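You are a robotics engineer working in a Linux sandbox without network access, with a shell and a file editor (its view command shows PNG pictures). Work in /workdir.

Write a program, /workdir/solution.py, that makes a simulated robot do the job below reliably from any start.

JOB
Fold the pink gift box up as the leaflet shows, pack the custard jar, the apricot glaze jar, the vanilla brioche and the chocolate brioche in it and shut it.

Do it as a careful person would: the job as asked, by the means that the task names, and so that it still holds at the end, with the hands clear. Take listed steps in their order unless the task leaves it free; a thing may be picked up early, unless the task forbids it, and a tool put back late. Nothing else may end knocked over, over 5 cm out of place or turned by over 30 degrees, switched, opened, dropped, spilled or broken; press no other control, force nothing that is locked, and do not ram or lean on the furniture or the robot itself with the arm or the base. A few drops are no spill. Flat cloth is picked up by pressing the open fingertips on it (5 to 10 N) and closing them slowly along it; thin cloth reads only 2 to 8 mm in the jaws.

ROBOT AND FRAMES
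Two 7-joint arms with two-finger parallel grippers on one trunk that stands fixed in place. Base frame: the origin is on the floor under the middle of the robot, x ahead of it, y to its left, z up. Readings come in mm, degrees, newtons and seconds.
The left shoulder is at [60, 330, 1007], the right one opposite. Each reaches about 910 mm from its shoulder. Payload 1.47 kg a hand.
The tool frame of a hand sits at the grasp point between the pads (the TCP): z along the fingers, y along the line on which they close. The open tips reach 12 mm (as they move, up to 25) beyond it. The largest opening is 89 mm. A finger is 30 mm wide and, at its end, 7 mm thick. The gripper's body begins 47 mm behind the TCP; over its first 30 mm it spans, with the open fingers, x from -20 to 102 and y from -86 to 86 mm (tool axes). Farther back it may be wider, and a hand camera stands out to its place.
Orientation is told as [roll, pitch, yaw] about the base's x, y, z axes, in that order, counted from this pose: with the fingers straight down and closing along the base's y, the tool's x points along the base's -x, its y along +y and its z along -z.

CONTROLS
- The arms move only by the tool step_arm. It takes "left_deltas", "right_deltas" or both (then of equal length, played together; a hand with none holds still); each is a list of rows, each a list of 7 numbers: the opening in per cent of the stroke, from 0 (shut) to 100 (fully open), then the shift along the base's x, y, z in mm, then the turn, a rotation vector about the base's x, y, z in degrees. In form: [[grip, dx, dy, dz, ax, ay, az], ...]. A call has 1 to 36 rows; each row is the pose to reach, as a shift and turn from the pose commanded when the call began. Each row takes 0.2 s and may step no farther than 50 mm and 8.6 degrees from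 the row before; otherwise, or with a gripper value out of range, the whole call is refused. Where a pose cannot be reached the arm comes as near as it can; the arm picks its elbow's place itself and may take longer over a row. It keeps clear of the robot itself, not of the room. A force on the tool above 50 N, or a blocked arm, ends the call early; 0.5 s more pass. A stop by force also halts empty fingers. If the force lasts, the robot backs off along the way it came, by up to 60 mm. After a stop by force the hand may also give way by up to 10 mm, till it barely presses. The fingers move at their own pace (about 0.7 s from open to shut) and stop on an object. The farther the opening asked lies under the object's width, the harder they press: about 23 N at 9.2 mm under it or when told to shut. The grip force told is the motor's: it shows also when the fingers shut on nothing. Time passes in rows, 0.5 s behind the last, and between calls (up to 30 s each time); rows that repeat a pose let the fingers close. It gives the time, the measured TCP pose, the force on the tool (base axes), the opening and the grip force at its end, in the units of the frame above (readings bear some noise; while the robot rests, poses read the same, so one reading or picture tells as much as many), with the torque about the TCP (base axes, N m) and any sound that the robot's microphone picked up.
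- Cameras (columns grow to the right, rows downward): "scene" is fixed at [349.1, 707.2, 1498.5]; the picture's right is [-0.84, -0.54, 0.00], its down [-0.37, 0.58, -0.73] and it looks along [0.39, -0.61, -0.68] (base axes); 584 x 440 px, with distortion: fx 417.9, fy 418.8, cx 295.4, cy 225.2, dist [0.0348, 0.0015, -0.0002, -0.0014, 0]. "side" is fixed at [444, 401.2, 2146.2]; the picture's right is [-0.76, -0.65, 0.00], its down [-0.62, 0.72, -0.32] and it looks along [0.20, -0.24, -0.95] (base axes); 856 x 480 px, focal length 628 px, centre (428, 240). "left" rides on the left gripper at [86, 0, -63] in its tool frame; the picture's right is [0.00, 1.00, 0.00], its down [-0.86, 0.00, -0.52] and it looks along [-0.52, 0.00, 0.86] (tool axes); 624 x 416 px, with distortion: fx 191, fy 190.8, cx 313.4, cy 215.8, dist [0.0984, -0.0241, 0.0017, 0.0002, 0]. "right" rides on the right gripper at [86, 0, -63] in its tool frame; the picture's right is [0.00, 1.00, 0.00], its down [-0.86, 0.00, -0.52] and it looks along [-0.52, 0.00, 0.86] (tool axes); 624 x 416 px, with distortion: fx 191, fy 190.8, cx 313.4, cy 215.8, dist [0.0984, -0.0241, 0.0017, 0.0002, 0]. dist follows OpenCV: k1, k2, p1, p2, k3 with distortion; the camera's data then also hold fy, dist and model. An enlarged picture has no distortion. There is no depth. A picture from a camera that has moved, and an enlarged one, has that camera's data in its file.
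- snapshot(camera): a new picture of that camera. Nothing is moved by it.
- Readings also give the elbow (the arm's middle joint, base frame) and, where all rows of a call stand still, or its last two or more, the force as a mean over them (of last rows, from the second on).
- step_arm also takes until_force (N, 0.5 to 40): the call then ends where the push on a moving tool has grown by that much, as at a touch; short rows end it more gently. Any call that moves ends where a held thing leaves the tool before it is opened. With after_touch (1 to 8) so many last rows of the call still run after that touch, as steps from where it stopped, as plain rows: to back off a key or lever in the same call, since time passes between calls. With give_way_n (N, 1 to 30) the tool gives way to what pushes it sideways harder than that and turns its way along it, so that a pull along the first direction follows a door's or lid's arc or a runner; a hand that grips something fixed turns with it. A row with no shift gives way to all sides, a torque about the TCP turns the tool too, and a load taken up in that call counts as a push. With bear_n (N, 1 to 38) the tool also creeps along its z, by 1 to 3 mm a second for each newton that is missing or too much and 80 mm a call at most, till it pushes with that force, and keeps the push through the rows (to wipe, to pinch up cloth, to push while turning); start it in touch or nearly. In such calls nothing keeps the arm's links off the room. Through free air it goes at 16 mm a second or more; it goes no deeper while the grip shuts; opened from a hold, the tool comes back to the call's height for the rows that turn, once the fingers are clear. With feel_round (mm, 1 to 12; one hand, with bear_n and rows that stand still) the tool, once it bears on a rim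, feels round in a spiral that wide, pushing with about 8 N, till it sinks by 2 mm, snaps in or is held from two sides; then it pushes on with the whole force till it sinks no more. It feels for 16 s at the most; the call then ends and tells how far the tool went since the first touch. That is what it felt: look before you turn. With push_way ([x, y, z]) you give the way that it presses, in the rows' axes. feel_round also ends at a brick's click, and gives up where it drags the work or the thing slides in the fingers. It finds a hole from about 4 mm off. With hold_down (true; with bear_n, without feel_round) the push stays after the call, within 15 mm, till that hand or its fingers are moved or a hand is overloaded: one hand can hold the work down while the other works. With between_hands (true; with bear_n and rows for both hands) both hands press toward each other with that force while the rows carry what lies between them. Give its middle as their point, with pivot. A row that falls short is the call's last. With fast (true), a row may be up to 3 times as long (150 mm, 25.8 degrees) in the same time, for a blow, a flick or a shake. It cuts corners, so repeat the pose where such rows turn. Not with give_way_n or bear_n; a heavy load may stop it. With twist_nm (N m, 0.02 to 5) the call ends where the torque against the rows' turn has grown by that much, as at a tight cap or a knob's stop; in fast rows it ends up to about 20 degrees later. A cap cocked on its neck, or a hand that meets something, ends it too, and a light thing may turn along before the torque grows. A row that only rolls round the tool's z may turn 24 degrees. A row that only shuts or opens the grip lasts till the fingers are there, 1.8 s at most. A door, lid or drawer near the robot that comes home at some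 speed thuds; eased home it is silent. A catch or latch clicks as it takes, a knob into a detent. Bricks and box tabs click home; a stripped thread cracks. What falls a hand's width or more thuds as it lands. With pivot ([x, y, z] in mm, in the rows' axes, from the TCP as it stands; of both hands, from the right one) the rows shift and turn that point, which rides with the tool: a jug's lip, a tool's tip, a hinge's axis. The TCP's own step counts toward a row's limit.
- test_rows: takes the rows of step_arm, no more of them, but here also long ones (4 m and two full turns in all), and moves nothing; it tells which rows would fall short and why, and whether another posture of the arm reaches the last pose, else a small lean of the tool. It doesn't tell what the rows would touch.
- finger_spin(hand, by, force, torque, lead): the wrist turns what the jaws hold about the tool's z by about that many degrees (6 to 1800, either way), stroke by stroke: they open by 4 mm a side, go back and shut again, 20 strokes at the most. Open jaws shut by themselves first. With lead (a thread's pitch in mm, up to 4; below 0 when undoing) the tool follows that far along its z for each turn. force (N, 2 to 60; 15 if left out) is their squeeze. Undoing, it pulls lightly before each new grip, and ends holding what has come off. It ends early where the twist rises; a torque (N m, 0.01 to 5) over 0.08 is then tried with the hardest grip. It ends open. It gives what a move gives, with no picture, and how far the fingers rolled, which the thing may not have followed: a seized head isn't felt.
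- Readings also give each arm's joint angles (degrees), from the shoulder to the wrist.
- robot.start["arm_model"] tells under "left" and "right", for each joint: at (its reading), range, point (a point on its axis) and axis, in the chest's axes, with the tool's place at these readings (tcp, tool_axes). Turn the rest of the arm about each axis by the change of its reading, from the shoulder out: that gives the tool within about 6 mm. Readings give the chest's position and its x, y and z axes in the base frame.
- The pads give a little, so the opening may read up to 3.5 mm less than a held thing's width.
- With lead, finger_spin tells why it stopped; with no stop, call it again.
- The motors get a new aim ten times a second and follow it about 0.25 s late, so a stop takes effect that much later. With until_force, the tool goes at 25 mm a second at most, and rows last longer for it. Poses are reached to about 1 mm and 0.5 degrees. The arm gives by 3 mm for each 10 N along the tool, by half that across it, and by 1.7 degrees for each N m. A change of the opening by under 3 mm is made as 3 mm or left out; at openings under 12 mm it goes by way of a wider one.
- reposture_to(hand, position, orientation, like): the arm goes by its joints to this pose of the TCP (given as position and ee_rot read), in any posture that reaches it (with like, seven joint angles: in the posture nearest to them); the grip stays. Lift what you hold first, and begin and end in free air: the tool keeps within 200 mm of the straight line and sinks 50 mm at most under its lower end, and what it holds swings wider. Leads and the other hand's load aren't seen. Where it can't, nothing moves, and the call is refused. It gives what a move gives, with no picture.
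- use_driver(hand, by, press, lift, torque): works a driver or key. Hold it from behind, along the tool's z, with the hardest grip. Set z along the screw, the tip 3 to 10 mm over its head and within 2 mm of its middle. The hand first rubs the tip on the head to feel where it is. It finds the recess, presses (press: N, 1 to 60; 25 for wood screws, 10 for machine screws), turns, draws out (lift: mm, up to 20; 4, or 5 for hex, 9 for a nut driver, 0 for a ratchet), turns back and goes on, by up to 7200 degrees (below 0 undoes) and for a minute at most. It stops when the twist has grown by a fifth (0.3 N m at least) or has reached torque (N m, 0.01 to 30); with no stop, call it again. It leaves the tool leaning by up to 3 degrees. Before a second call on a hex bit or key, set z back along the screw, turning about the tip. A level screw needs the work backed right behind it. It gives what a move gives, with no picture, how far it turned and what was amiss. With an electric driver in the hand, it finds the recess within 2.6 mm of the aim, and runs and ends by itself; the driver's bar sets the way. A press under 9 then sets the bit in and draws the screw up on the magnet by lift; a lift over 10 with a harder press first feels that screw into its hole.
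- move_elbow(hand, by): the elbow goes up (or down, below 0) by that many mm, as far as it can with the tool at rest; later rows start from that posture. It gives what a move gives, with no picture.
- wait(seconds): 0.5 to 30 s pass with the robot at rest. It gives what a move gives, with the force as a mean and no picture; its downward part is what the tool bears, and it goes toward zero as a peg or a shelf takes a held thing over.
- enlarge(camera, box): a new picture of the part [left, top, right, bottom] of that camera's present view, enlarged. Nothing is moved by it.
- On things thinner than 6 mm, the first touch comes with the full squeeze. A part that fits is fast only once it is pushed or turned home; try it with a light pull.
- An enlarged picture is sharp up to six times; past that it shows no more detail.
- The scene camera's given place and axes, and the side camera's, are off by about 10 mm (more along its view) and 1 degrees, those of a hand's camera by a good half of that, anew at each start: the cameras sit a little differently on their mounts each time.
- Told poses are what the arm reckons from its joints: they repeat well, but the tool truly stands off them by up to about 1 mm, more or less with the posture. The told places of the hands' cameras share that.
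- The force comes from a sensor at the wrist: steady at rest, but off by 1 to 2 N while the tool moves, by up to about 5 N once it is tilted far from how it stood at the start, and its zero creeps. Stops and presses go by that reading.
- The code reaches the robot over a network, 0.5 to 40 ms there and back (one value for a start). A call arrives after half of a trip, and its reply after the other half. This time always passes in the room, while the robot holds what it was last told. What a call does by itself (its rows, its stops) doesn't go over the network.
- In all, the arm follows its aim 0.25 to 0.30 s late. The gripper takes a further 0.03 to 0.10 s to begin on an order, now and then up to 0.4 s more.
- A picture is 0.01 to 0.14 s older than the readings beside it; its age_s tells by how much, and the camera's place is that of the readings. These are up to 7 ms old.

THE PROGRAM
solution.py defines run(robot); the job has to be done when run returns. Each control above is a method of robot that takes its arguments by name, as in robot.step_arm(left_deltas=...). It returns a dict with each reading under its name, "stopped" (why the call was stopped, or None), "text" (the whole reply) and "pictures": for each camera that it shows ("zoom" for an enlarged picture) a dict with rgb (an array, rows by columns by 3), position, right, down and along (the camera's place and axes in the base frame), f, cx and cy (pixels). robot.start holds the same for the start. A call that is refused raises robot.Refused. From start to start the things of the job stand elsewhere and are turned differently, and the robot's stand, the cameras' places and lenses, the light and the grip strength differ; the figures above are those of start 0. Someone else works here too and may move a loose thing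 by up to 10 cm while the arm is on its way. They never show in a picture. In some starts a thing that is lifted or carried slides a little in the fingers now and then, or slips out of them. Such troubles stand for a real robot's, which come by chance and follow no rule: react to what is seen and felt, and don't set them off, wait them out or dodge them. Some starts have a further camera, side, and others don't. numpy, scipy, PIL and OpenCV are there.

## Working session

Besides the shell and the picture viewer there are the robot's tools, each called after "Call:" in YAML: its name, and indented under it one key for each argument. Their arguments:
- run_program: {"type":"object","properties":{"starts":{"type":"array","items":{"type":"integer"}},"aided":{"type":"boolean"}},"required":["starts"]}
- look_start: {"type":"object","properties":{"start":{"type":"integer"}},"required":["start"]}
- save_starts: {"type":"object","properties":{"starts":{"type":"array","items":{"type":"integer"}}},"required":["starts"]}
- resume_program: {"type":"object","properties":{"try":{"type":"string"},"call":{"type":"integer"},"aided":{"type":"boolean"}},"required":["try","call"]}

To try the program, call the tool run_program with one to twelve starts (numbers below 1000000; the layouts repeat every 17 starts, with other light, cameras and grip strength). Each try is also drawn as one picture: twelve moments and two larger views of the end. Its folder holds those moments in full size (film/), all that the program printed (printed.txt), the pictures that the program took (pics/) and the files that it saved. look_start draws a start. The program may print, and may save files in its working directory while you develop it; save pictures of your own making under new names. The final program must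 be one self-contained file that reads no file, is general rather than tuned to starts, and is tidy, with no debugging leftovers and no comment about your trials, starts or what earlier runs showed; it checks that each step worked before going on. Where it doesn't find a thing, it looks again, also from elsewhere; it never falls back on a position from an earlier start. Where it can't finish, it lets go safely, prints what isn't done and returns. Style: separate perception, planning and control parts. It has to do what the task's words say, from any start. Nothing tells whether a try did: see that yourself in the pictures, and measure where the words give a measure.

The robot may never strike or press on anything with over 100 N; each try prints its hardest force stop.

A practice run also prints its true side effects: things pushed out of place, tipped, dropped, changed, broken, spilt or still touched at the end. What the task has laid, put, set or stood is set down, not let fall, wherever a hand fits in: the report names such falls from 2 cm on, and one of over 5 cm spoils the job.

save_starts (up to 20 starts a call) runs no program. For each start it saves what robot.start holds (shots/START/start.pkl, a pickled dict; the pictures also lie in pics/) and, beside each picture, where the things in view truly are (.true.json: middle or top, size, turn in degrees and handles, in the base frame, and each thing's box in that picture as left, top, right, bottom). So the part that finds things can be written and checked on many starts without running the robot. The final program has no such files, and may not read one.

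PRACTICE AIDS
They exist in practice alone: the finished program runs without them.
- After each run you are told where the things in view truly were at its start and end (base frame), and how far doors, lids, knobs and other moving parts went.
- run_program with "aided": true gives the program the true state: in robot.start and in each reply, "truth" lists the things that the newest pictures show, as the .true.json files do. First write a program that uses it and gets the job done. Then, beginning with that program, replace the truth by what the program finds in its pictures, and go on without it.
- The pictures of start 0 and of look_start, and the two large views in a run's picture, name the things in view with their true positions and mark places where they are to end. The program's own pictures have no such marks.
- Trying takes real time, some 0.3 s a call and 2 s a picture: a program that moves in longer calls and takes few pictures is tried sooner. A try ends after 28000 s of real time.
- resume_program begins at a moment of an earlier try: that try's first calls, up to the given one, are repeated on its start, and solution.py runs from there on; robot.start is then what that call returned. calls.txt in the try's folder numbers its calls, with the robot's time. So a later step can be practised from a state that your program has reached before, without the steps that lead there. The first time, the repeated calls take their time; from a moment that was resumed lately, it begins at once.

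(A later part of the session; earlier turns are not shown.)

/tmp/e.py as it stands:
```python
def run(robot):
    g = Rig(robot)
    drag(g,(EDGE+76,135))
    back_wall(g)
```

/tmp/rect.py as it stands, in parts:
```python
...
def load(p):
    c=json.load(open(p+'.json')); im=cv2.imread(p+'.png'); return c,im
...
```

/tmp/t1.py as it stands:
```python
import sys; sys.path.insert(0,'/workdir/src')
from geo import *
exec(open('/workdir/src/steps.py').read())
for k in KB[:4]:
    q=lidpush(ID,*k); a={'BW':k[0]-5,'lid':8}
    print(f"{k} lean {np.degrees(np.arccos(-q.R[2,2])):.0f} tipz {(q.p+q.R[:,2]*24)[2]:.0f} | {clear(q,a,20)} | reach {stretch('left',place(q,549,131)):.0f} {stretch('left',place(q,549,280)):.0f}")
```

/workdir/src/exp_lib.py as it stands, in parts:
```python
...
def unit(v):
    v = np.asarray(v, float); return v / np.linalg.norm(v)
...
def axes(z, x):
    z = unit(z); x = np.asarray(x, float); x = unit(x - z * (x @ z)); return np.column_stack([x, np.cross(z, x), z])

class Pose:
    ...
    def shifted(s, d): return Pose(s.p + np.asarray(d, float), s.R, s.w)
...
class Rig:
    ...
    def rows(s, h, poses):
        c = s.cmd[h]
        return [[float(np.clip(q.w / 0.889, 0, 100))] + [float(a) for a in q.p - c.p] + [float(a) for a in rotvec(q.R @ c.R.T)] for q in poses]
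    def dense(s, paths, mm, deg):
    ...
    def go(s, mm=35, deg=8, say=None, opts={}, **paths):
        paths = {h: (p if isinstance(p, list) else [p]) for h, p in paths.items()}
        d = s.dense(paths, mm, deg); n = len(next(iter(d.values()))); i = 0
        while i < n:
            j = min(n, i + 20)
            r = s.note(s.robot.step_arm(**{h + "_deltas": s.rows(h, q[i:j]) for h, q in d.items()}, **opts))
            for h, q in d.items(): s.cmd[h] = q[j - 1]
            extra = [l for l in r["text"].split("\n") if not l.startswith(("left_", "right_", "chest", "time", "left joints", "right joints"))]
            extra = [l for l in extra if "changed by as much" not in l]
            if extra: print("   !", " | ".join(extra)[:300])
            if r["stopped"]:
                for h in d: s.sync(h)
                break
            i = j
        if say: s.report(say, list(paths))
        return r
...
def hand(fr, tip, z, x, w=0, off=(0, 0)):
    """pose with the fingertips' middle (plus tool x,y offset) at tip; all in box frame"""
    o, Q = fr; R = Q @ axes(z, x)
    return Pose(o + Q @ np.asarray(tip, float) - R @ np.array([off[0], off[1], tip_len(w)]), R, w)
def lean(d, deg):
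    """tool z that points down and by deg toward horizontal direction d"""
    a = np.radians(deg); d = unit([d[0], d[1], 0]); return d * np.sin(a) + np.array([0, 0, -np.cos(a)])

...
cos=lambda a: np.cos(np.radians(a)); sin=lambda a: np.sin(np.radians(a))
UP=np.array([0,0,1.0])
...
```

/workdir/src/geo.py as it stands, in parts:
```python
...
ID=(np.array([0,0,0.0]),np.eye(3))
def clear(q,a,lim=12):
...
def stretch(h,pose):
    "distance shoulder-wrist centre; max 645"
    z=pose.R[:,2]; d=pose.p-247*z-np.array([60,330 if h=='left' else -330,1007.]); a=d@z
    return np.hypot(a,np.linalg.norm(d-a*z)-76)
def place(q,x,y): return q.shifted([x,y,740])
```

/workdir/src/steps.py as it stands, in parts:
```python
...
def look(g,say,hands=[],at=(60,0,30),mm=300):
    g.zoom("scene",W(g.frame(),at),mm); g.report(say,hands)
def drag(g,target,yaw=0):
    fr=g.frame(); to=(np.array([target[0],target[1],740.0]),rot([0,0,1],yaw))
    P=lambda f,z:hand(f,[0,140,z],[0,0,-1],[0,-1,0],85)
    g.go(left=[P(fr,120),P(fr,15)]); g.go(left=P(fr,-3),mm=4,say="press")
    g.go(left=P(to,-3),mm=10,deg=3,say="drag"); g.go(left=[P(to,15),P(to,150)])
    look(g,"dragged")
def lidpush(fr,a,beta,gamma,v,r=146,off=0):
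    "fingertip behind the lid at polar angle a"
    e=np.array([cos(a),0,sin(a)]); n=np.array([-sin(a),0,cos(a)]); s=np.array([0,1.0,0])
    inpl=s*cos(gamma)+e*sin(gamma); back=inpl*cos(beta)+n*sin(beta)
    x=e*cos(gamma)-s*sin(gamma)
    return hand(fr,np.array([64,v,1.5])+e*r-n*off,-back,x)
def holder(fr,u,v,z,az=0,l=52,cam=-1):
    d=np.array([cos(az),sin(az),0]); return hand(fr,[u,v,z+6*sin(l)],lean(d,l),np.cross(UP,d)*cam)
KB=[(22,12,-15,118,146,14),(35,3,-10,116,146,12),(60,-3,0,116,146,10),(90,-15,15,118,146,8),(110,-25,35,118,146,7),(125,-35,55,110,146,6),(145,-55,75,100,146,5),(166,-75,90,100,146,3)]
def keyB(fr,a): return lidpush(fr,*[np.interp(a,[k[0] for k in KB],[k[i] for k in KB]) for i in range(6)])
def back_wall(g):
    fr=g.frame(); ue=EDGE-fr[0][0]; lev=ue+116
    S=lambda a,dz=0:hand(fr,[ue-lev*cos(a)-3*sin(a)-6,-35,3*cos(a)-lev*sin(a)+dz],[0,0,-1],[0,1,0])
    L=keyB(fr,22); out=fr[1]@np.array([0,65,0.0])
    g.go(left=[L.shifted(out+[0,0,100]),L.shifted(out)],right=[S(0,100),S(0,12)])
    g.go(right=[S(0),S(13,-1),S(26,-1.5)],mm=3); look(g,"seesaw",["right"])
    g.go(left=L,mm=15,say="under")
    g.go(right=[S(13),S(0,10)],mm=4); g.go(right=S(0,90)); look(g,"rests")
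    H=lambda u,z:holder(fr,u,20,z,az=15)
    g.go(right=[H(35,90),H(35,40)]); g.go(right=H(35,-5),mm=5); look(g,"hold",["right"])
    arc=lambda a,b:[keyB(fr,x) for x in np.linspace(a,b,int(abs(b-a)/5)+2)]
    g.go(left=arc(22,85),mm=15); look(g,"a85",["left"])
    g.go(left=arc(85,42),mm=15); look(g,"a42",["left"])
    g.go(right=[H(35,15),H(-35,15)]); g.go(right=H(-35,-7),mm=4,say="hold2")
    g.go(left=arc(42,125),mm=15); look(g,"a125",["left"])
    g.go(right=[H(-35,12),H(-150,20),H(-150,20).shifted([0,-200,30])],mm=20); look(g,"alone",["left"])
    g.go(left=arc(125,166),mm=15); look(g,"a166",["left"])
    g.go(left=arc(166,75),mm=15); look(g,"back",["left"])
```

```bash
cd /workdir; python3 - <<'EOF'
s=open('src/steps.py').read()
i=s.index('def lidpush'); j=s.index('def holder')
s=s[:i]+'''TIP=np.array([(sx*x,sy*y,z) for x,y,z in ((12,6,0),(16,6,-4),(8,11,-5),(16,6,-25),(8,11,-25)) for sx in (1,-1) for sy in (1,-1)],float)
def against(fr,point,n,z,x):
    "closed fingertips touching the plane through point from its -n side"
    R=axes(z,x); n=unit(n); return hand(fr,np.asarray(point,float)-n*(TIP@R.T@n).max(),z,x)
def lidpush(fr,a,beta,gamma,v,r=146):
    "fingertip behind the lid at polar angle a"
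    e=np.array([cos(a),0,sin(a)]); n=np.array([-sin(a),0,cos(a)]); s=np.array([0,1.0,0])
    inpl=s*cos(gamma)+e*sin(gamma); back=inpl*cos(beta)+n*sin(beta)
    return against(fr,np.array([64,v,1.5])+e*r-n*1.5,n,-back,[0,-1,1])
'''+s[j:]
i=s.index('KB='); j=s.index('def back_wall')
s=s[:i]+'''KB=[(22,10,-15,108),(35,6,-10,114),(60,0,0,118),(90,-15,15,118),(110,-25,35,118),(125,-35,55,110),(145,-55,75,100),(166,-75,90,100)]
def keyB(fr,a): return lidpush(fr,*[np.interp(a,[k[0] for k in KB],[k[i] for k in KB]) for i in range(4)])
'''+s[j:]
open('src/steps.py','w').write(s)
EOF
sed -i 's/KB\[:4\]/KB/' /tmp/t1.py; python3 /tmp/t1.py; cat src/exp_lib.py src/steps.py /tmp/e.py > solution.py
```

```text
(22, 10, -15, 108) lean 86 tipz 36 | f+/lid:11 f+/LLW:-1 f-/lid:13 f-/LLW:-1 link/LLW:-1 body/LLW:19 body/table:-14 | reach 596 648
(35, 6, -10, 114) lean 91 tipz 68 | f+/lid:19 f+/LLW:-1 f-/LLW:-1 link/LLW:-1 body/table:10 | reach 610 667
(60, 0, 0, 118) lean 90 tipz 120 | f+/LLW:-1 f-/LLW:4 link/LLW:5 | reach 610 672
(90, -15, 15, 118) lean 76 tipz 148 | f+/LLW:-1 f-/LLW:5 link/LLW:7 | reach 594 656
(110, -25, 35, 118) lean 51 tipz 143 | f+/lid:17 f+/LLW:-1 f-/lid:20 f-/LLW:3 link/LLW:11 | reach 519 574
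(125, -35, 55, 110) lean 29 tipz 127 | f+/lid:7 f+/LLW:-1 f-/lid:11 f-/LLW:1 link/LLW:17 | reach 439 474
(145, -55, 75, 100) lean 9 tipz 91 | f+/lid:1 f+/LLW:-1 f-/lid:4 f-/LLW:1 | reach 380 386
(166, -75, 90, 100) lean 1 tipz 40 | f+/lid:-1 f+/LLW:-1 f-/lid:-0 f-/LLW:-1 | reach 346 337
```

```bash
cd /workdir; cat > /tmp/t2.py <<'EOF'
import json,pickle,numpy as np,cv2,glob
for s in range(17):
    T={}
    for f in glob.glob(f'shots/{s}/pics/*.true.json'):
        for t in json.load(open(f))['things']: T[t['name']]=t
    b=T['pink gift box']; it=[T[n]['centre'][:2] for n in T if 'jar' in n or 'brioche' in n and 'goal' not in n]
    it=np.array([i for i in it]); c=it.mean(0)
    st=pickle.load(open(f'shots/{s}/start.pkl','rb')); p=st['pictures']['side']
    xs=np.arange(200,700,2.); ys=np.arange(-100,700,4.)
    X,Y=np.meshgrid(xs,ys); d=np.stack([X,Y,np.full_like(X,740)],-1)-p['position']; z=d@p['along']
    im=cv2.remap(p['rgb'],(p['cx']+p['f']*(d@p['right'])/z).astype('f4'),(p['cy']+p['f']*(d@p['down'])/z).astype('f4'),cv2.INTER_LINEAR).astype(float)
    g=np.abs(np.diff(im,axis=1)).sum(-1); sc=np.median(np.minimum(g,30),0)
    yaw=T['custard jar']['yaw']
    print(s,'box',b['centre'][:2],round(b['yaw']+90),'edge',xs[sc.argmax()]+1,'tray',c.round(),len(it),'yaw',yaw%90,'ymax',it[:,1].max(), [n for n in T if 'gift' not in n and 'jar' not in n and 'brioche' not in n])
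EOF
python3 /tmp/t2.py
```

```text
0 box [562.0, 131.0] 6 edge 467.0 tray [ 722. -264.] 4 yaw 5.0 ymax -215.0 []
1 box [588.0, 241.0] -52 edge 407.0 tray [ 583. -207.] 4 yaw 40.0 ymax -144.0 ['small serving board']
2 box [510.0, 241.0] -16 edge 315.0 tray [ 598. -111.] 4 yaw 3.0 ymax -63.0 []
3 box [534.0, 247.0] 15 edge 303.0 tray [ 572. -108.] 4 yaw 16.0 ymax -52.0 ['small serving board']
4 box [569.0, 332.0] 26 edge 357.0 tray [ 510. -138.] 4 yaw 47.0 ymax -74.0 ['small serving board']
5 box [575.0, 218.0] 13 edge 461.0 tray [ 620. -226.] 4 yaw 43.0 ymax -163.0 ['small serving board']
6 box [511.0, 21.0] 31 edge 319.0 tray [ 426. -320.] 4 yaw 6.0 ymax -270.0 ['small serving board']
7 box [467.0, 119.0] 30 edge 305.0 tray [ 502. -283.] 4 yaw 83.0 ymax -233.0 ['small serving board']
8 box [523.0, 218.0] -38 edge 365.0 tray [ 650. -274.] 4 yaw 37.0 ymax -211.0 ['small serving board']
9 box [594.0, 304.0] 18 edge 209.0 tray [558. -89.] 4 yaw 69.0 ymax -31.0 ['small serving board']
10 box [525.0, 111.0] -23 edge 357.0 tray [ 561. -270.] 4 yaw 32.0 ymax -208.0 ['small serving board']
11 box [550.0, 340.0] -17 edge 415.0 tray [ 708. -111.] 4 yaw 61.0 ymax -50.0 []
12 box [475.0, 268.0] -12 edge 303.0 tray [ 482. -124.] 4 yaw 81.0 ymax -73.0 ['small serving board']
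13 box [526.0, 304.0] -13 edge 367.0 tray [627. -78.] 4 yaw 33.0 ymax -16.0 ['small serving board']
14 box [520.0, 262.0] 16 edge 367.0 tray [ 594. -156.] 4 yaw 79.0 ymax -104.0 []
15 box [552.0, 134.0] -26 edge 419.0 tray [ 715. -236.] 4 yaw 15.0 ymax -181.0 []
16 box [447.0, 350.0] -2 edge 313.0 tray [ 584. -142.] 4 yaw 53.0 ymax -79.0 ['small serving board']
```

```bash
cd /workdir; python3 - <<'EOF'
s=open('src/steps.py').read()
i=s.index('def lidpush'); j=s.index('def holder')
s=s[:i]+'''def lidpush(fr,a,elev,az,v,r):
    "fingertip behind the lid at polar angle a"
    e=np.array([cos(a),0,sin(a)]); n=np.array([-sin(a),0,cos(a)])
    back=np.array([cos(elev)*sin(az),cos(elev)*cos(az),sin(elev)])
    return against(fr,np.array([64,v,1.5])+e*r-n*1.5,n,-back,[0,-1,1])
'''+s[j:]
i=s.index('KB='); j=s.index('def back_wall')
s=s[:i]+'''KB=[(24,13,0,112,140),(40,13,3,118,138),(60,15,8,120,135),(90,25,12,120,135),(110,45,12,118,138),(125,62,10,110,142),(145,80,0,100,146),(166,90,0,100,146)]
def keyB(fr,a): return lidpush(fr,*[np.interp(a,[k[0] for k in KB],[k[i] for k in KB]) for i in range(5)])
'''+s[j:].replace('22','24')
open('src/steps.py','w').write(s)
EOF
sed -i 's/549,131/540,200/; s/549,280/480,300/' /tmp/t1.py; python3 /tmp/t1.py; sed -i 's/EDGE+76,135/EDGE+76,190/' /tmp/e.py; cat src/exp_lib.py src/steps.py /tmp/e.py > solution.py
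```

```text
(24, 13, 0, 112, 140) lean 77 tipz 37 | f+/lid:16 f+/LLW:-1 f-/lid:17 f-/LLW:-1 link/LLW:-1 body/table:7 | reach 671 663
(40, 13, 3, 118, 138) lean 77 tipz 74 | f+/LLW:-1 f-/LLW:1 link/LLW:1 | reach 663 656
(60, 15, 8, 120, 135) lean 75 tipz 111 | f+/LLW:-1 f-/LLW:5 link/LLW:3 | reach 644 639
(90, 25, 12, 120, 135) lean 65 tipz 137 | f+/LLW:-1 f-/LLW:6 link/LLW:2 | reach 584 581
(110, 45, 12, 118, 138) lean 45 tipz 135 | f+/lid:16 f+/LLW:-1 f-/lid:18 f-/LLW:3 link/LLW:8 | reach 510 501
(125, 62, 10, 110, 142) lean 28 tipz 123 | f+/lid:7 f+/LLW:-1 f-/lid:10 f-/LLW:1 link/LLW:15 | reach 442 421
(145, 80, 0, 100, 146) lean 10 tipz 91 | f+/lid:1 f+/LLW:-1 f-/lid:4 f-/LLW:1 | reach 364 325
(166, 90, 0, 100, 146) lean 0 tipz 40 | f+/lid:-1 f+/LLW:-1 f-/lid:-1 f-/LLW:-1 | reach 331 278
```

Call:
run_program:
  starts: [0]
  aided: true

```text
start 0: the program ran to its end; ended at 55 s after 30 calls; force stops 0; side effects: none; picture: runs/014_start0/film.png
truly, at the start (base frame, mm): pink gift box middle [562.0, 131.0, 741.0], turned -84.0 degrees; custard jar middle [673.0, -223.0, 774.0], turned -175.0 degrees; pink gift box inside top [566.0, 132.0, 743.0], turned -84.0 degrees; apricot glaze jar middle [771.0, -304.0, 774.0], turned -175.0 degrees; vanilla brioche middle [762.0, -215.0, 774.0], turned 5.0 degrees; chocolate brioche middle [681.0, -313.0, 774.0], turned 5.0 degrees; pink gift box front wall middle [463.0, 121.0, 741.0], turned to 0.0 degrees (shut 90.0, open 0.0); pink gift box right front ear middle [477.0, -7.0, 741.0], turned to 0.0 degrees (shut 90.0, open 0.0); pink gift box left front ear middle [451.0, 249.0, 741.0], turned to -0.0 degrees (shut 90.0, open 0.0); pink gift box right outer wall middle [576.0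, -7.0, 741.0], turned to 0.0 degrees (shut 90.0, open 0.0); pink gift box left outer wall middle [548.0, 270.0, 741.0], turned to 0.0 degrees (shut 90.0, open 0.0); pink gift box right wall top middle [580.0, -46.0, 741.0], turned to 0.0 degrees (shut 90.0, open 0.0); pink gift box back wall middle [661.0, 141.0, 741.0], turned to -0.0 degrees (shut 90.0, open 0.0); pink gift box left wall top middle [544.0, 308.0, 741.0], turned to 0.0 degrees (shut 90.0, open 0.0); pink gift box right inner wall middle [584.0, -84.0, 741.0], turned to 0.0 degrees (shut 90.0, open 0.0); pink gift box right back ear middle [673.0, 13.0, 741.0], turned to 0.0 degrees (shut 90.0, open 0.0)
truly, at the end (base frame, mm): pink gift box middle [546.0, 181.0, 742.0], turned -88.0 degrees; custard jar middle [673.0, -223.0, 774.0], turned -175.0 degrees; pink gift box inside top [550.0, 181.0, 743.0], turned -88.0 degrees; apricot glaze jar middle [771.0, -304.0, 774.0], turned -175.0 degrees; vanilla brioche middle [762.0, -215.0, 774.0], turned 5.0 degrees; chocolate brioche middle [681.0, -313.0, 774.0], turned 5.0 degrees; pink gift box right front ear middle [451.0, 50.0, 742.0], turned to 0.0 degrees (shut 90.0, open 0.0); pink gift box left back ear middle [640.0, 313.0, 742.0], turned to 0.0 degrees (shut 90.0, open 0.0); pink gift box right wall top middle [551.0, 3.0, 742.0], turned to 0.0 degrees (shut 90.0, open 0.0); pink gift box right inner wall middle [552.0, -35.0, 742.0], turned to 0.0 degrees (shut 90.0, open 0.0); pink gift box right outer wall middle [550.0, 42.0, 742.0], turned to -0.0 degrees (shut 90.0, open 0.0); pink gift box left outer wall middle [542.0, 320.0, 742.0], turned to -0.0 degrees (shut 90.0, open 0.0); pink gift box left lid wing middle [740.0, 305.0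, 742.0], turned to 0.0 degrees (shut 90.0, open 0.0); pink gift box left wall top middle [541.0, 359.0, 742.0], turned to 0.1 degrees (shut 90.0, open 0.0); pink gift box front wall middle [446.0, 178.0, 742.0], turned to 0.0 degrees (shut 90.0, open 0.0); pink gift box left inner wall middle [540.0, 397.0, 742.0], turned to 0.0 degrees (shut 90.0, open 0.0)
truly, parts that move: pink gift box front wall turns from 90 (shut) to 0 (open) degrees: 0 at the start, 0 to 0 on the way, 0 at the end; pink gift box right front ear turns from 90 (shut) to 0 (open) degrees: 0 at the start, 0 to 0 on the way, 0 at the end; pink gift box left front ear turns from 90 (shut) to 0 (open) degrees: -0 at the start, -0 to -0 on the way, 0 at the end; pink gift box right outer wall turns from 90 (shut) to 0 (open) degrees: 0 at the start, 0 to 0 on the way, -0 at the end; pink gift box left outer wall turns from 90 (shut) to 0 (open) degrees: 0 at the start, 0 to 0 on the way, -0 at the end; pink gift box right wall top turns from 90 (shut) to 0 (open) degrees: 0 at the start, 0 to 0 on the way, 0 at the end; pink gift box back wall turns from 90 (shut) to 0 (open) degrees: -0 at the start, -0 to -0 on the way, -0 at the end; pink gift box left wall top turns from 90 (shut) to 0 (open) degrees: 0 at the start, 0 to 0.1 on the way, 0.1 at the end
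press #3 lF(-2.3,1.8,9.9) e(1.3,0.2,5.0) w87.1 g4.6 rF(0.1,-0.2,0.0) | 562,131,742 y-84 t0 
drag #4 lF(0.5,-3.0,6.8) e(3.2,-3.0,5.1) w86.4 g2.8 rF(0.1,-0.2,-0.2) | 546,180,741 y-88 t0 
   ! stopped in row 3 (left hand): the held thing left the tool; the commanded pose is now the measured one
dragged #6 lF(-0.0,-0.1,-0.4) rF(0.2,-0.0,0.0) | 546,181,742 y-88 t0 
   ! left hand out of reach, approached as far as the arm can: row 14 (row 14: the arm is stretched; short by 16.0 mm and 6.0 degrees)
seesaw #9 lF(-0.5,0.4,-0.2) rF(-0.0,-0.1,0.0) e(0.2,0.3,87.4) | 546,181,742 y-88 t0 
under #10 lF(-0.2,0.5,-0.3) e(-15.7,-3.4,95.1) rF(-0.0,-0.1,-0.1) | 546,181,742 y-88 t0 
rests #13 lF(-0.2,0.4,-0.3) rF(-0.0,-0.1,0.1) | 546,181,742 y-88 t0 
hold #17 lF(-0.1,0.1,-0.4) rF(0.0,0.3,-0.2) e(0.2,-0.2,87.6) | 546,181,742 y-88 t0 
a85 #19 lF(0.0,0.2,-0.3) e(-16.1,-3.2,96.4) rF(0.0,0.1,-0.2) | 546,181,742 y-88 t0 
a42 #21 lF(-0.5,0.6,-0.2) e(-16.1,-3.0,95.8) rF(0.1,-0.1,-0.2) | 546,181,742 y-88 t0 
hold2 #23 lF(-0.2,0.3,-0.3) rF(0.1,-0.0,0.0) e(-0.2,-0.3,88.0) | 546,181,742 y-88 t0 
a125 #25 lF(-0.2,0.1,-0.3) e(-15.5,-3.0,95.8) rF(-0.1,0.1,-0.2) | 546,181,742 y-88 t0 
alone #27 lF(-0.2,-0.1,-0.2) e(-15.5,-2.9,95.8) rF(0.1,0.3,-0.2) | 546,181,742 y-88 t0 
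a166 #29 lF(0.3,-0.3,0.0) e(-15.3,-3.7,96.1) rF(0.0,0.0,-0.1) | 546,181,742 y-88 t0 
back #31 lF(-0.6,0.5,-0.5) e(-16.2,-3.2,95.1) rF(0.2,0.1,-0.1) | 546,181,742 y-88 t0
```

```bash
cd /workdir; python3 - <<'EOF'
s=open('src/steps.py').read()
i=s.index('KB='); j=s.index('def keyB')
s=s[:i]+'''KB=[(20,22,-8,112,135),(40,20,2,116,135),(60,20,10,120,135),(90,28,13,120,135),(110,45,12,118,138),(125,62,10,110,142),(145,80,0,100,146),(166,90,0,100,146)]
'''+s[j:].replace('24','20')
s=s.replace('g.go(left=[P(to,15),P(to,150)])','g.go(left=P(to,15)); g.go(left=P(to,150))')
open('src/steps.py','w').write(s)
s=open('src/exp_lib.py').read()
s=s.replace('''            if r["stopped"]:''','''            if "out of reach" in r["text"]: raise RuntimeError("out of reach")
            if r["stopped"]:''')
open('src/exp_lib.py','w').write(s)
EOF
python3 /tmp/t1.py | head -4; sed -i 's/EDGE+76,190/EDGE+68,190/' /tmp/e.py; cat src/exp_lib.py src/steps.py /tmp/e.py > solution.py
```

```text
(20, 22, -8, 112, 135) lean 68 tipz 22 | f+/lid:15 f+/LLW:-1 f-/lid:16 f-/LLW:-1 link/LLW:-1 body/table:8 | reach 625 614
(40, 20, 2, 116, 135) lean 70 tipz 71 | f+/lid:18 f+/LLW:-1 f-/lid:20 f-/LLW:-0 link/LLW:-1 | reach 648 639
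(60, 20, 10, 120, 135) lean 70 tipz 111 | f+/LLW:-1 f-/LLW:5 link/LLW:1 | reach 647 640
(90, 28, 13, 120, 135) lean 62 tipz 137 | f+/LLW:-1 f-/LLW:6 link/LLW:2 | reach 584 579
```

Call:
run_program:
  starts: [0]
  aided: true

```text
start 0: the program ran to its end; ended at 55 s after 31 calls; force stops 0; side effects: none; picture: runs/015_start0/film.png
truly, at the start (base frame, mm): pink gift box middle [562.0, 131.0, 741.0], turned -84.0 degrees; custard jar middle [673.0, -223.0, 774.0], turned -175.0 degrees; pink gift box inside top [566.0, 132.0, 743.0], turned -84.0 degrees; apricot glaze jar middle [771.0, -304.0, 774.0], turned -175.0 degrees; vanilla brioche middle [762.0, -215.0, 774.0], turned 5.0 degrees; chocolate brioche middle [681.0, -313.0, 774.0], turned 5.0 degrees; pink gift box front wall middle [463.0, 121.0, 741.0], turned to 0.0 degrees (shut 90.0, open 0.0); pink gift box right front ear middle [477.0, -7.0, 741.0], turned to 0.0 degrees (shut 90.0, open 0.0); pink gift box left front ear middle [451.0, 249.0, 741.0], turned to -0.0 degrees (shut 90.0, open 0.0); pink gift box right outer wall middle [576.0, -7.0, 741.0], turned to 0.0 degrees (shut 90.0, open 0.0); pink gift box left outer wall middle [548.0, 270.0, 741.0], turned to 0.0 degrees (shut 90.0, open 0.0); pink gift box right wall top middle [580.0, -46.0, 741.0], turned to 0.0 degrees (shut 90.0, open 0.0); pink gift box back wall middle [661.0, 141.0, 741.0], turned to -0.0 degrees (shut 90.0, open 0.0); pink gift box left wall top middle [544.0, 308.0, 741.0], turned to 0.0 degrees (shut 90.0, open 0.0); pink gift box right inner wall middle [584.0, -84.0, 741.0], turned to 0.0 degrees (shut 90.0, open 0.0); pink gift box right back ear middle [673.0, 13.0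, 741.0], turned to 0.0 degrees (shut 90.0, open 0.0)
truly, at the end (base frame, mm): pink gift box middle [85.0, 300.0, 84.0], turned 148.0 degrees; custard jar middle [673.0, -223.0, 774.0], turned -175.0 degrees; pink gift box inside top [88.0, 303.0, 84.0], turned 148.0 degrees; apricot glaze jar middle [771.0, -304.0, 774.0], turned -175.0 degrees; vanilla brioche middle [762.0, -215.0, 774.0], turned 5.0 degrees; chocolate brioche middle [681.0, -313.0, 774.0], turned 5.0 degrees; small serving board middle [722.0, -264.0, 746.0], turned -175.0 degrees
truly, parts that move: pink gift box front wall turns from 90 (shut) to 0 (open) degrees: 0 at the start, -4.7 to 1.2 on the way, 1.1 at the end; pink gift box right front ear turns from 90 (shut) to 0 (open) degrees: 0 at the start, 0 to 2.5 on the way, 1.2 at the end; pink gift box left front ear turns from 90 (shut) to 0 (open) degrees: -0 at the start, -0 to -0 on the way, 0 at the end; pink gift box right outer wall turns from 90 (shut) to 0 (open) degrees: 0 at the start, 0 to 0.5 on the way, 0.2 at the end; pink gift box left outer wall turns from 90 (shut) to 0 (open) degrees: 0 at the start, 0 to 0 on the way, 0 at the end; pink gift box right wall top turns from 90 (shut) to 0 (open) degrees: 0 at the start, 0 to 0 on the way, 0 at the end; pink gift box back wall turns from 90 (shut) to 0 (open) degrees: -0 at the start, -1 to 118.1 on the way, 118.1 at the end; pink gift box left wall top turns from 90 (shut) to 0 (open) degrees: 0 at the start, 0 to 0.1 on the way, 0.1 at the end
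press #3 lF(-2.0,0.8,9.2) e(1.4,-0.1,5.1) w86.8 g4.4 rF(0.1,-0.0,0.0) | 562,131,741 y-84 t0 
drag #4 lF(1.0,-2.9,7.0) e(3.0,-3.0,5.3) w86.4 g2.6 rF(-0.0,-0.1,0.1) | 541,180,741 y-88 t0 
   ! stopped in row 1 (left hand): the held thing left the tool; the commanded pose is now the measured one
dragged #7 lF(0.0,0.0,0.0) rF(0.1,-0.2,0.1) | 540,181,742 y-88 t0 
seesaw #10 lF(-0.4,0.3,0.1) rF(-0.3,0.1,2.9) | 532,182,773 y-88 t23 FW=-5
under #11 lF(-0.9,0.5,-0.1) rF(-0.3,-0.1,2.9) | 532,182,773 y-88 t23 FW=-5
rests #14 lF(-0.5,0.5,-0.5) rF(-0.0,-0.1,-0.3) | 537,181,759 y-87 t10 LLW=2 RFE=2
hold #18 lF(-0.7,1.0,-2.4) rF(-1.3,-3.0,11.0) e(1.6,-0.1,8.6) | 538,181,741 y-88 t0 BW=11 LLW=24 lid=4
a85 #20 lF(1.1,1.1,-0.3) rF(-0.6,-2.2,10.8) | 538,181,741 y-88 t0 BW=76 LLW=19 lid=8
a42 #22 lF(0.1,3.2,0.0) e(0.1,1.7,0.8) rF(-0.4,-2.3,10.6) | 538,181,741 y-88 t0 BW=36 LLW=14 lid=2
hold2 #24 lF(0.1,0.9,-0.5) rF(-4.0,-4.2,15.2) e(0.4,0.3,10.6) | 535,179,741 y-88 t0 BW=37 LLW=12 lid=2
a125 #26 lF(0.9,1.2,0.3) rF(-3.0,-2.8,14.9) | 535,179,741 y-88 t0 BW=118 LLW=13 lid=5
   ! heard: thud
alone #28 lF(0.1,-0.3,0.1) rF(0.3,0.2,-0.2) | 85,300,84 y148 t163 
a166 #30 lF(0.0,0.4,0.0) rF(-0.1,-0.1,-0.2) | 85,300,84 y148 t163 
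back #32 lF(-0.3,-0.3,-0.2) rF(-0.2,-0.1,-0.1) | 85,300,84 y148 t163
```

```bash
cd /workdir; cat runs/015_start0/calls.txt | sed -n 18,26p; python3 - <<'EOF'
s=open('src/steps.py').read()
i=s.index('KB='); j=s.index('def keyB')
s=s[:i]+'''KB=[(20,22,-8,112,135),(40,22,0,116,133),(60,22,10,120,133),(90,30,18,120,135),(108,50,38,116,138),(122,70,60,80,142),(138,85,80,45,146),(170,90,80,45,146)]
'''+s[j:]
i=s.index('    g.go(right=[H(35,15),H(-35,15)])')
s=s[:i]+'''def back_wall2(g,fr):
    H=lambda u,z:holder(fr,u,10,z,az=10)
    arc=lambda a,b:[keyB(fr,x) for x in np.linspace(a,b,int(abs(b-a)/5)+2)]
    g.go(right=[H(35,12),H(-48,12)]); g.go(right=H(-48,-6),mm=4,say="hold2")
    g.go(left=arc(42,110),mm=15); look(g,"a110",["left"])
    g.go(left=arc(110,140),mm=15); look(g,"a140",["left"])
    away=[H(-48,10),H(-190,10).shifted([0,-60,0])]
    g.go(right=away,mm=30); look(g,"alone",["left"])
    g.go(left=arc(140,168),mm=15); look(g,"a168",["left"])
    g.go(left=arc(168,140),mm=15); look(g,"a140",["left"])
    g.go(right=away[0],mm=30); g.go(right=H(-48,-6),mm=4,say="hold2")
    for a in (140,125,110,95): g.go(left=arc(a,a-15),mm=15); look(g,f"back{a-15}",["left"])
'''
s=s.replace('''look(g,"a42",["left"])\n''','''look(g,"a42",["left"]); back_wall2(g,fr)\n''')
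s=s.replace('g.go(left=P(to,15)); g.go(left=P(to,150))','g.go(left=P(to,15)); g.go(left=P(to,15)); g.go(left=P(to,150))')
open('src/steps.py','w').write(s)
EOF
cat > /tmp/t1.py <<'EOF'
import sys; sys.path.insert(0,'/workdir/src')
from geo import *
exec(open('/workdir/src/steps.py').read())
for a in (50,75,90,100,108,115,122,130,140,145):
    q=keyB(ID,a); an={'BW':a-6,'lid':6,'LLW':12}
    print(a,f"| {clear(q,an,10)} | reach {stretch('left',place(q,540,200)):.0f} |", clear(holder(ID,-48,10,3,az=10),an,20).replace('f+/base:-1','') if a>125 else '')
EOF
python3 /tmp/t1.py; cat src/exp_lib.py src/steps.py /tmp/e.py > solution.py
```

```text
18 33.5 s step_arm
19 33.5 s enlarge
20 36.2 s step_arm
21 36.2 s enlarge
22 37.3 s step_arm
23 39.0 s step_arm
24 43.2 s step_arm
25 43.2 s enlarge
26 48.2 s step_arm
50 | f+/LLW:2 f-/LLW:6 link/LLW:-0 | reach 641 | 
75 | f+/LLW:-1 f-/LLW:6 link/LLW:3 | reach 623 | 
90 | f+/LLW:0 f-/LLW:7 | reach 600 | 
100 | f+/LLW:0 f-/LLW:6 | reach 592 | 
108 | f+/LLW:-1 f-/lid:10 f-/LLW:3 | reach 573 | 
115 | f+/lid:-1 f+/LLW:-1 f-/lid:-1 f-/LLW:-1 | reach 541 | 
122 | f+/lid:-1 f+/LLW:-1 f-/lid:-1 f-/LLW:-1 | reach 500 | 
130 | f+/lid:-1 f-/lid:-1 | reach 457 |  f+/FW:2 f-/base:5 f-/FW:12 link/FW:15 body/FW:8 body/table:11
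140 | f+/lid:-1 f-/lid:-1 | reach 404 |  f+/FW:2 f-/base:5 f-/FW:12 link/FW:15 body/FW:8 body/table:11
145 | f+/lid:-1 f-/lid:-1 | reach 390 |  f+/FW:2 f-/base:5 f-/FW:12 link/FW:15 link/lid:4 link/TF:3 body/FW:8 body/lid:7 body/TF:5 body/table:11
```

Call:
run_program:
  starts: [0]
  aided: true

```text
start 0: the program crashed; ended at 50 s after 29 calls; force stops 0; side effects: giftbox lid is still touched; picture: runs/016_start0/film.png
truly, at the start (base frame, mm): pink gift box middle [562.0, 131.0, 741.0], turned -84.0 degrees; custard jar middle [673.0, -223.0, 774.0], turned -175.0 degrees; pink gift box inside top [566.0, 132.0, 743.0], turned -84.0 degrees; apricot glaze jar middle [771.0, -304.0, 774.0], turned -175.0 degrees; vanilla brioche middle [762.0, -215.0, 774.0], turned 5.0 degrees; chocolate brioche middle [681.0, -313.0, 774.0], turned 5.0 degrees; pink gift box front wall middle [463.0, 121.0, 741.0], turned to 0.0 degrees (shut 90.0, open 0.0); pink gift box right front ear middle [477.0, -7.0, 741.0], turned to 0.0 degrees (shut 90.0, open 0.0); pink gift box left front ear middle [451.0, 249.0, 741.0], turned to -0.0 degrees (shut 90.0, open 0.0); pink gift box right outer wall middle [576.0, -7.0, 741.0], turned to 0.0 degrees (shut 90.0, open 0.0); pink gift box left outer wall middle [548.0, 270.0, 741.0], turned to 0.0 degrees (shut 90.0, open 0.0); pink gift box right wall top middle [580.0, -46.0, 741.0], turned to 0.0 degrees (shut 90.0, open 0.0); pink gift box back wall middle [661.0, 141.0, 741.0], turned to -0.0 degrees (shut 90.0, open 0.0); pink gift box left wall top middle [544.0, 308.0, 741.0], turned to 0.0 degrees (shut 90.0, open 0.0); pink gift box right inner wall middle [584.0, -84.0, 741.0], turned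 to 0.0 degrees (shut 90.0, open 0.0); pink gift box right back ear middle [673.0, 13.0, 741.0], turned to 0.0 degrees (shut 90.0, open 0.0)
truly, at the end (base frame, mm): pink gift box middle [537.0, 177.0, 742.0], turned -89.0 degrees; custard jar middle [673.0, -223.0, 774.0], turned -175.0 degrees; pink gift box inside top [541.0, 177.0, 743.0], turned -89.0 degrees; apricot glaze jar middle [771.0, -304.0, 774.0], turned -175.0 degrees; vanilla brioche middle [762.0, -215.0, 774.0], turned 5.0 degrees; chocolate brioche middle [681.0, -313.0, 774.0], turned 5.0 degrees; pink gift box lid middle [501.0, 176.0, 830.0], turned to 7.4 degrees (shut 90.0, open 0.0); pink gift box left lid wing middle [495.0, 294.0, 827.0], turned to 8.8 degrees (shut 90.0, open 0.0); pink gift box tuck flap middle [427.0, 174.0, 888.0], turned to -0.0 degrees (shut 90.0, open 0.0); pink gift box front wall middle [438.0, 174.0, 742.0], turned to 1.2 degrees (shut 90.0, open 0.0); pink gift box right front ear middle [442.0, 46.0, 743.0], turned to 1.2 degrees (shut 90.0, open 0.0); pink gift box back wall middle [576.0, 178.0, 767.0], turned to 134.9 degrees (shut 90.0, open 0.0); pink gift box left back ear middle [574.0, 307.0, 766.0], turned to -1.0 degrees (shut 90.0, open 0.0); pink gift box left front ear middle [436.0, 303.0, 742.0], turned to 0.0 degrees (shut 90.0, open 0.0); pink gift box left outer wall middle [533.0, 316.0, 742.0], turned to 0.0 degrees (shut 90.0, open 0.0); pink gift box right lid wing middle [504.0, 57.0, 830.0], turned to 0.0 degrees (shut 90.0, open 0.0)
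truly, parts that move: pink gift box front wall turns from 90 (shut) to 0 (open) degrees: 0 at the start, -4.4 to 3.2 on the way, 1.2 at the end; pink gift box right front ear turns from 90 (shut) to 0 (open) degrees: 0 at the start, 0 to 2.3 on the way, 1.2 at the end; pink gift box left front ear turns from 90 (shut) to 0 (open) degrees: -0 at the start, -0 to -0 on the way, 0 at the end; pink gift box right outer wall turns from 90 (shut) to 0 (open) degrees: 0 at the start, 0 to 0.4 on the way, 0 at the end; pink gift box left outer wall turns from 90 (shut) to 0 (open) degrees: 0 at the start, 0 to 0.8 on the way, 0 at the end; pink gift box right wall top turns from 90 (shut) to 0 (open) degrees: 0 at the start, 0 to 0 on the way, 0 at the end; pink gift box back wall turns from 90 (shut) to 0 (open) degrees: -0 at the start, -0.8 to 134.9 on the way, 134.9 at the end; pink gift box left wall top turns from 90 (shut) to 0 (open) degrees: 0 at the start, 0 to 0.1 on the way, 0.1 at the end
press #3 lF(-2.7,0.9,9.6) e(1.5,-0.1,4.9) w87.1 g5.1 rF(0.0,0.0,0.1) | 562,131,741 y-84 t0 
drag #4 lF(1.1,-3.0,7.2) e(3.4,-3.0,5.3) w86.4 g2.6 rF(0.0,0.0,0.1) | 541,180,741 y-88 t0 
   ! stopped in row 1 (left hand): the held thing left the tool; the commanded pose is now the measured one
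dragged #8 lF(-0.1,0.1,-0.3) rF(0.1,-0.2,0.0) | 540,180,742 y-88 t0 
seesaw #11 lF(-0.5,0.3,0.1) rF(-0.2,-0.6,3.1) | 533,180,773 y-88 t22 FW=-4
under #12 lF(-0.2,0.7,-0.2) rF(-0.3,-0.3,3.0) | 533,180,773 y-88 t23 FW=-4
rests #15 lF(-0.5,0.4,-0.4) rF(-0.0,-0.2,-0.5) | 538,180,759 y-88 t9 LLW=2 RFE=2
hold #19 lF(-0.8,0.8,-2.3) rF(-1.9,-3.5,12.0) e(1.3,0.1,8.5) | 538,179,741 y-89 t0 BW=11 LLW=23 lid=3
a85 #21 lF(1.3,1.2,-1.4) rF(0.3,-1.8,10.9) | 539,179,741 y-89 t0 BW=77 LLW=20 lid=7
a42 #23 lF(-0.1,2.3,-0.1) rF(-1.2,-2.7,11.9) | 539,179,741 y-89 t0 BW=38 LLW=12 lid=2
hold2 #25 lF(0.0,0.5,-0.4) rF(-3.1,-2.7,13.1) e(0.9,0.5,9.7) | 537,177,742 y-89 t0 BW=38 LLW=11
a110 #27 lF(1.5,0.6,-0.2) rF(-3.1,-2.6,13.6) | 537,177,745 y-89 t3 BW=102 FW=3 LLW=11 lid=5
a140 #29 lF(1.4,-0.0,0.6) rF(-2.0,-1.8,12.6) | 537,177,742 y-89 t0 BW=135 LLW=9 lid=8
   ! right hand out of reach, approached as far as the arm can: row 6 (row 6: the arm would meet the robot's body; short by 9.0 mm and 0.0 degrees)
Traceback (most recent call last):
  File "solution.py", line 178, in run
    back_wall(g)
    ~~~~~~~~~^^^
  File "solution.py", line 162, in back_wall
    g.go(left=arc(85,42),mm=15); look(g,"a42",["left"]); back_wall2(g,fr)
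                                                         ~~~~~~~~~~^^^^^^
  File "solution.py", line 170, in back_wall2
    g.go(right=away,mm=30); look(g,"alone",["left"])
    ~~~~^^^^^^^^^^^^^^^^^^
  File "solution.py", line 74, in go
    if "out of reach" in r["text"]: raise RuntimeError("out of reach")
                                    ^^^^^^^^^^^^^^^^^^^^^^^^^^^^^^^^^^
RuntimeError: out of reach
```

```bash
cd /workdir
cat > /tmp/e2.py <<'EOF'
import re
def run(robot):
    g = Rig(robot); I=(np.array([0,0,740.0]),np.eye(3))
    print(robot.start.keys())
    for h,cases in (("right",[(52,0,-1),(52,20,-1),(52,40,-1),(52,60,-1),(50,0,0),(50,30,0),(50,60,0),(70,45,0),(70,70,0),(0,0,2)]),("left",[(50,-30,0),(50,-60,0),(70,-45,0),(70,-70,0),(30,-90,0),(0,0,2),(0,0,0)])):
        for l,az,cam in cases:
            o=f"{h} lean{l} az{az} cam{cam}:"
            for y in ((0,100,200,300) if h=="right" else (200,300,400,500)):
                d=np.array([cos(az),sin(az),0]); x=np.cross(UP,d)*cam if cam in(1,-1) else (d if cam==0 else -d)
                P=lambda X,z=0:hand(I,[X,y,z],lean(d,l),x)
                path=g.dense({h:[P(500,60)]},100,25)[h]; xs=list(range(480,140,-20))
                t=robot.test_rows(**{h+"_deltas":g.rows(h,path+[P(X) for X in xs])})["text"]
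                m=re.findall(r"row (\d+): ([^;]*);",t); m=[(int(a)-len(path)-1,b) for a,b in m]
                m2=[q for q in m if q[0]>=0]
                o+=f" y{y}:"+(f"{xs[m2[0][0]]}({m2[0][1][-12:]})" if m2 else "ok")
                if l==52 and az==0 and y==100: print(t[:500])
            print(o)
EOF
cat src/exp_lib.py src/steps.py /tmp/e2.py > solution.py
```

```text
(no output)
```

Call:
run_program:
  starts: [0]
  aided: true

```text
start 0: the program ran to its end; ended at 1 s after 68 calls; force stops 0; side effects: none; picture: runs/017_start0/film.png
truly, at the start (base frame, mm): pink gift box middle [562.0, 131.0, 741.0], turned -84.0 degrees; custard jar middle [673.0, -223.0, 774.0], turned -175.0 degrees; pink gift box inside top [566.0, 132.0, 743.0], turned -84.0 degrees; apricot glaze jar middle [771.0, -304.0, 774.0], turned -175.0 degrees; vanilla brioche middle [762.0, -215.0, 774.0], turned 5.0 degrees; chocolate brioche middle [681.0, -313.0, 774.0], turned 5.0 degrees; pink gift box front wall middle [463.0, 121.0, 741.0], turned to 0.0 degrees (shut 90.0, open 0.0); pink gift box right front ear middle [477.0, -7.0, 741.0], turned to 0.0 degrees (shut 90.0, open 0.0); pink gift box left front ear middle [451.0, 249.0, 741.0], turned to -0.0 degrees (shut 90.0, open 0.0); pink gift box right outer wall middle [576.0, -7.0, 741.0], turned to 0.0 degrees (shut 90.0, open 0.0); pink gift box left outer wall middle [548.0, 270.0, 741.0], turned to 0.0 degrees (shut 90.0, open 0.0); pink gift box right wall top middle [580.0, -46.0, 741.0], turned to 0.0 degrees (shut 90.0, open 0.0); pink gift box back wall middle [661.0, 141.0, 741.0], turned to -0.0 degrees (shut 90.0, open 0.0); pink gift box left wall top middle [544.0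, 308.0, 741.0], turned to 0.0 degrees (shut 90.0, open 0.0); pink gift box right inner wall middle [584.0, -84.0, 741.0], turned to 0.0 degrees (shut 90.0, open 0.0); pink gift box right back ear middle [673.0, 13.0, 741.0], turned to 0.0 degrees (shut 90.0, open 0.0)
truly, at the end (base frame, mm): pink gift box middle [562.0, 131.0, 741.0], turned -84.0 degrees; custard jar middle [673.0, -223.0, 774.0], turned -175.0 degrees; pink gift box inside top [566.0, 132.0, 743.0], turned -84.0 degrees; apricot glaze jar middle [771.0, -304.0, 774.0], turned -175.0 degrees; vanilla brioche middle [762.0, -215.0, 774.0], turned 5.0 degrees; chocolate brioche middle [681.0, -313.0, 774.0], turned 5.0 degrees; pink gift box front wall middle [463.0, 121.0, 741.0], turned to 0.0 degrees (shut 90.0, open 0.0); pink gift box right front ear middle [477.0, -7.0, 741.0], turned to 0.0 degrees (shut 90.0, open 0.0); pink gift box left front ear middle [451.0, 249.0, 741.0], turned to -0.0 degrees (shut 90.0, open 0.0); pink gift box right outer wall middle [576.0, -7.0, 741.0], turned to 0.0 degrees (shut 90.0, open 0.0); pink gift box left outer wall middle [548.0, 270.0, 741.0], turned to 0.0 degrees (shut 90.0, open 0.0); pink gift box right wall top middle [580.0, -46.0, 741.0], turned to 0.0 degrees (shut 90.0, open 0.0); pink gift box back wall middle [661.0, 141.0, 741.0], turned to -0.0 degrees (shut 90.0, open 0.0); pink gift box left wall top middle [544.0, 308.0, 741.0], turned to 0.0 degrees (shut 90.0, open 0.0); pink gift box right inner wall middle [584.0, -84.0, 741.0], turned to 0.0 degrees (shut 90.0, open 0.0); pink gift box right back ear middle [673.0, 13.0, 741.0], turned to 0.0 degrees (shut 90.0, open 0.0)
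truly, parts that move: pink gift box front wall turns from 90 (shut) to 0 (open) degrees: 0 at the start, 0 to 0 on the way, 0 at the end; pink gift box right front ear turns from 90 (shut) to 0 (open) degrees: 0 at the start, 0 to 0 on the way, 0 at the end; pink gift box left front ear turns from 90 (shut) to 0 (open) degrees: -0 at the start, -0 to -0 on the way, -0 at the end; pink gift box right outer wall turns from 90 (shut) to 0 (open) degrees: 0 at the start, 0 to 0 on the way, 0 at the end; pink gift box left outer wall turns from 90 (shut) to 0 (open) degrees: 0 at the start, 0 to 0 on the way, 0 at the end; pink gift box right wall top turns from 90 (shut) to 0 (open) degrees: 0 at the start, 0 to 0 on the way, 0 at the end; pink gift box back wall turns from 90 (shut) to 0 (open) degrees: -0 at the start, -0 to -0 on the way, -0 at the end; pink gift box left wall top turns from 90 (shut) to 0 (open) degrees: 0 at the start, 0 to 0 on the way, 0 at the end
dict_keys(['stopped', 'text', 'time', 'left_position', 'left_ee_rot', 'left_wrist_force', 'left_ft_torque', 'left_opening', 'left_gripper_force', 'left_joint angles', 'left_elbow', 'right_position', 'right_ee_rot', 'right_wrist_force', 'right_ft_torque', 'right_opening', 'right_gripper_force', 'right_joint angles', 'right_elbow', 'chest position', 'chest axes', 'truth', 'pictures', 'arm_model'])
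right hand would fall short: row 9, 10, 11, 12, 13, 14, 15, 16, 17, 18, 19, 20, 21, 22, 23, 24, 25, 26, 27, 28, 29, 30 (row 9: the arm would meet the other arm; short by 18.0 mm and 174.0 degrees; no clear posture reaches the last pose from here)
right lean52 az0 cam-1: y0:ok y100:ok y200:ok y300:ok
right lean52 az20 cam-1: y0:ok y100:ok y200:ok y300:ok
right lean52 az40 cam-1: y0:ok y100:ok y200:ok y300:ok
right lean52 az60 cam-1: y0:220(robot's body) y100:ok y200:ok y300:ok
right lean50 az0 cam0: y0:180(robot's body) y100:180(robot's body) y200:320(robot's body) y300:ok
right lean50 az30 cam0: y0:200(robot's body) y100:200(robot's body) y200:200(robot's body) y300:ok
right lean50 az60 cam0: y0:220(he shoulder)) y100:200(robot's body) y200:220(robot's body) y300:ok
right lean70 az45 cam0: y0:300(he shoulder)) y100:380(robot's body) y200:480(he shoulder)) y300:400(robot's body)
right lean70 az70 cam0: y0:220(robot's body) y100:220(robot's body) y200:260(he shoulder)) y300:300(he shoulder))
right lean0 az0 cam2: y0:ok y100:ok y200:ok y300:ok
left lean50 az-30 cam0: y200:360(he shoulder)) y300:300(robot's body) y400:220(robot's body) y500:180(robot's body)
left lean50 az-60 cam0: y200:300(robot's body) y300:240(robot's body) y400:200(robot's body) y500:ok
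left lean70 az-45 cam0: y200:360(robot's body) y300:300(robot's body) y400:220(robot's body) y500:ok
left lean70 az-70 cam0: y200:260(robot's body) y300:240(robot's body) y400:220(robot's body) y500:ok
left lean30 az-90 cam0: y200:220(he shoulder)) y300:200(robot's body) y400:200(robot's body) y500:ok
left lean0 az0 cam2: y200:180(robot's body) y300:220(robot's body) y400:ok y500:ok
left lean0 az0 cam0: y200:200(robot's body) y300:240(robot's body) y400:240(robot's body) y500:ok
```

```bash
cd /workdir; ls runs/016_start0/film; python3 -c "
from PIL import Image; im=Image.open('runs/016_start0/film.png'); print(im.size)"
```

```text
00_0s.png
01_6s.png
02_6s.png
03_14s.png
04_21s.png
05_26s.png
06_26s.png
07_34s.png
08_40s.png
09_47s.png
10_47s.png
11_50s.png
(1280, 1000)
```

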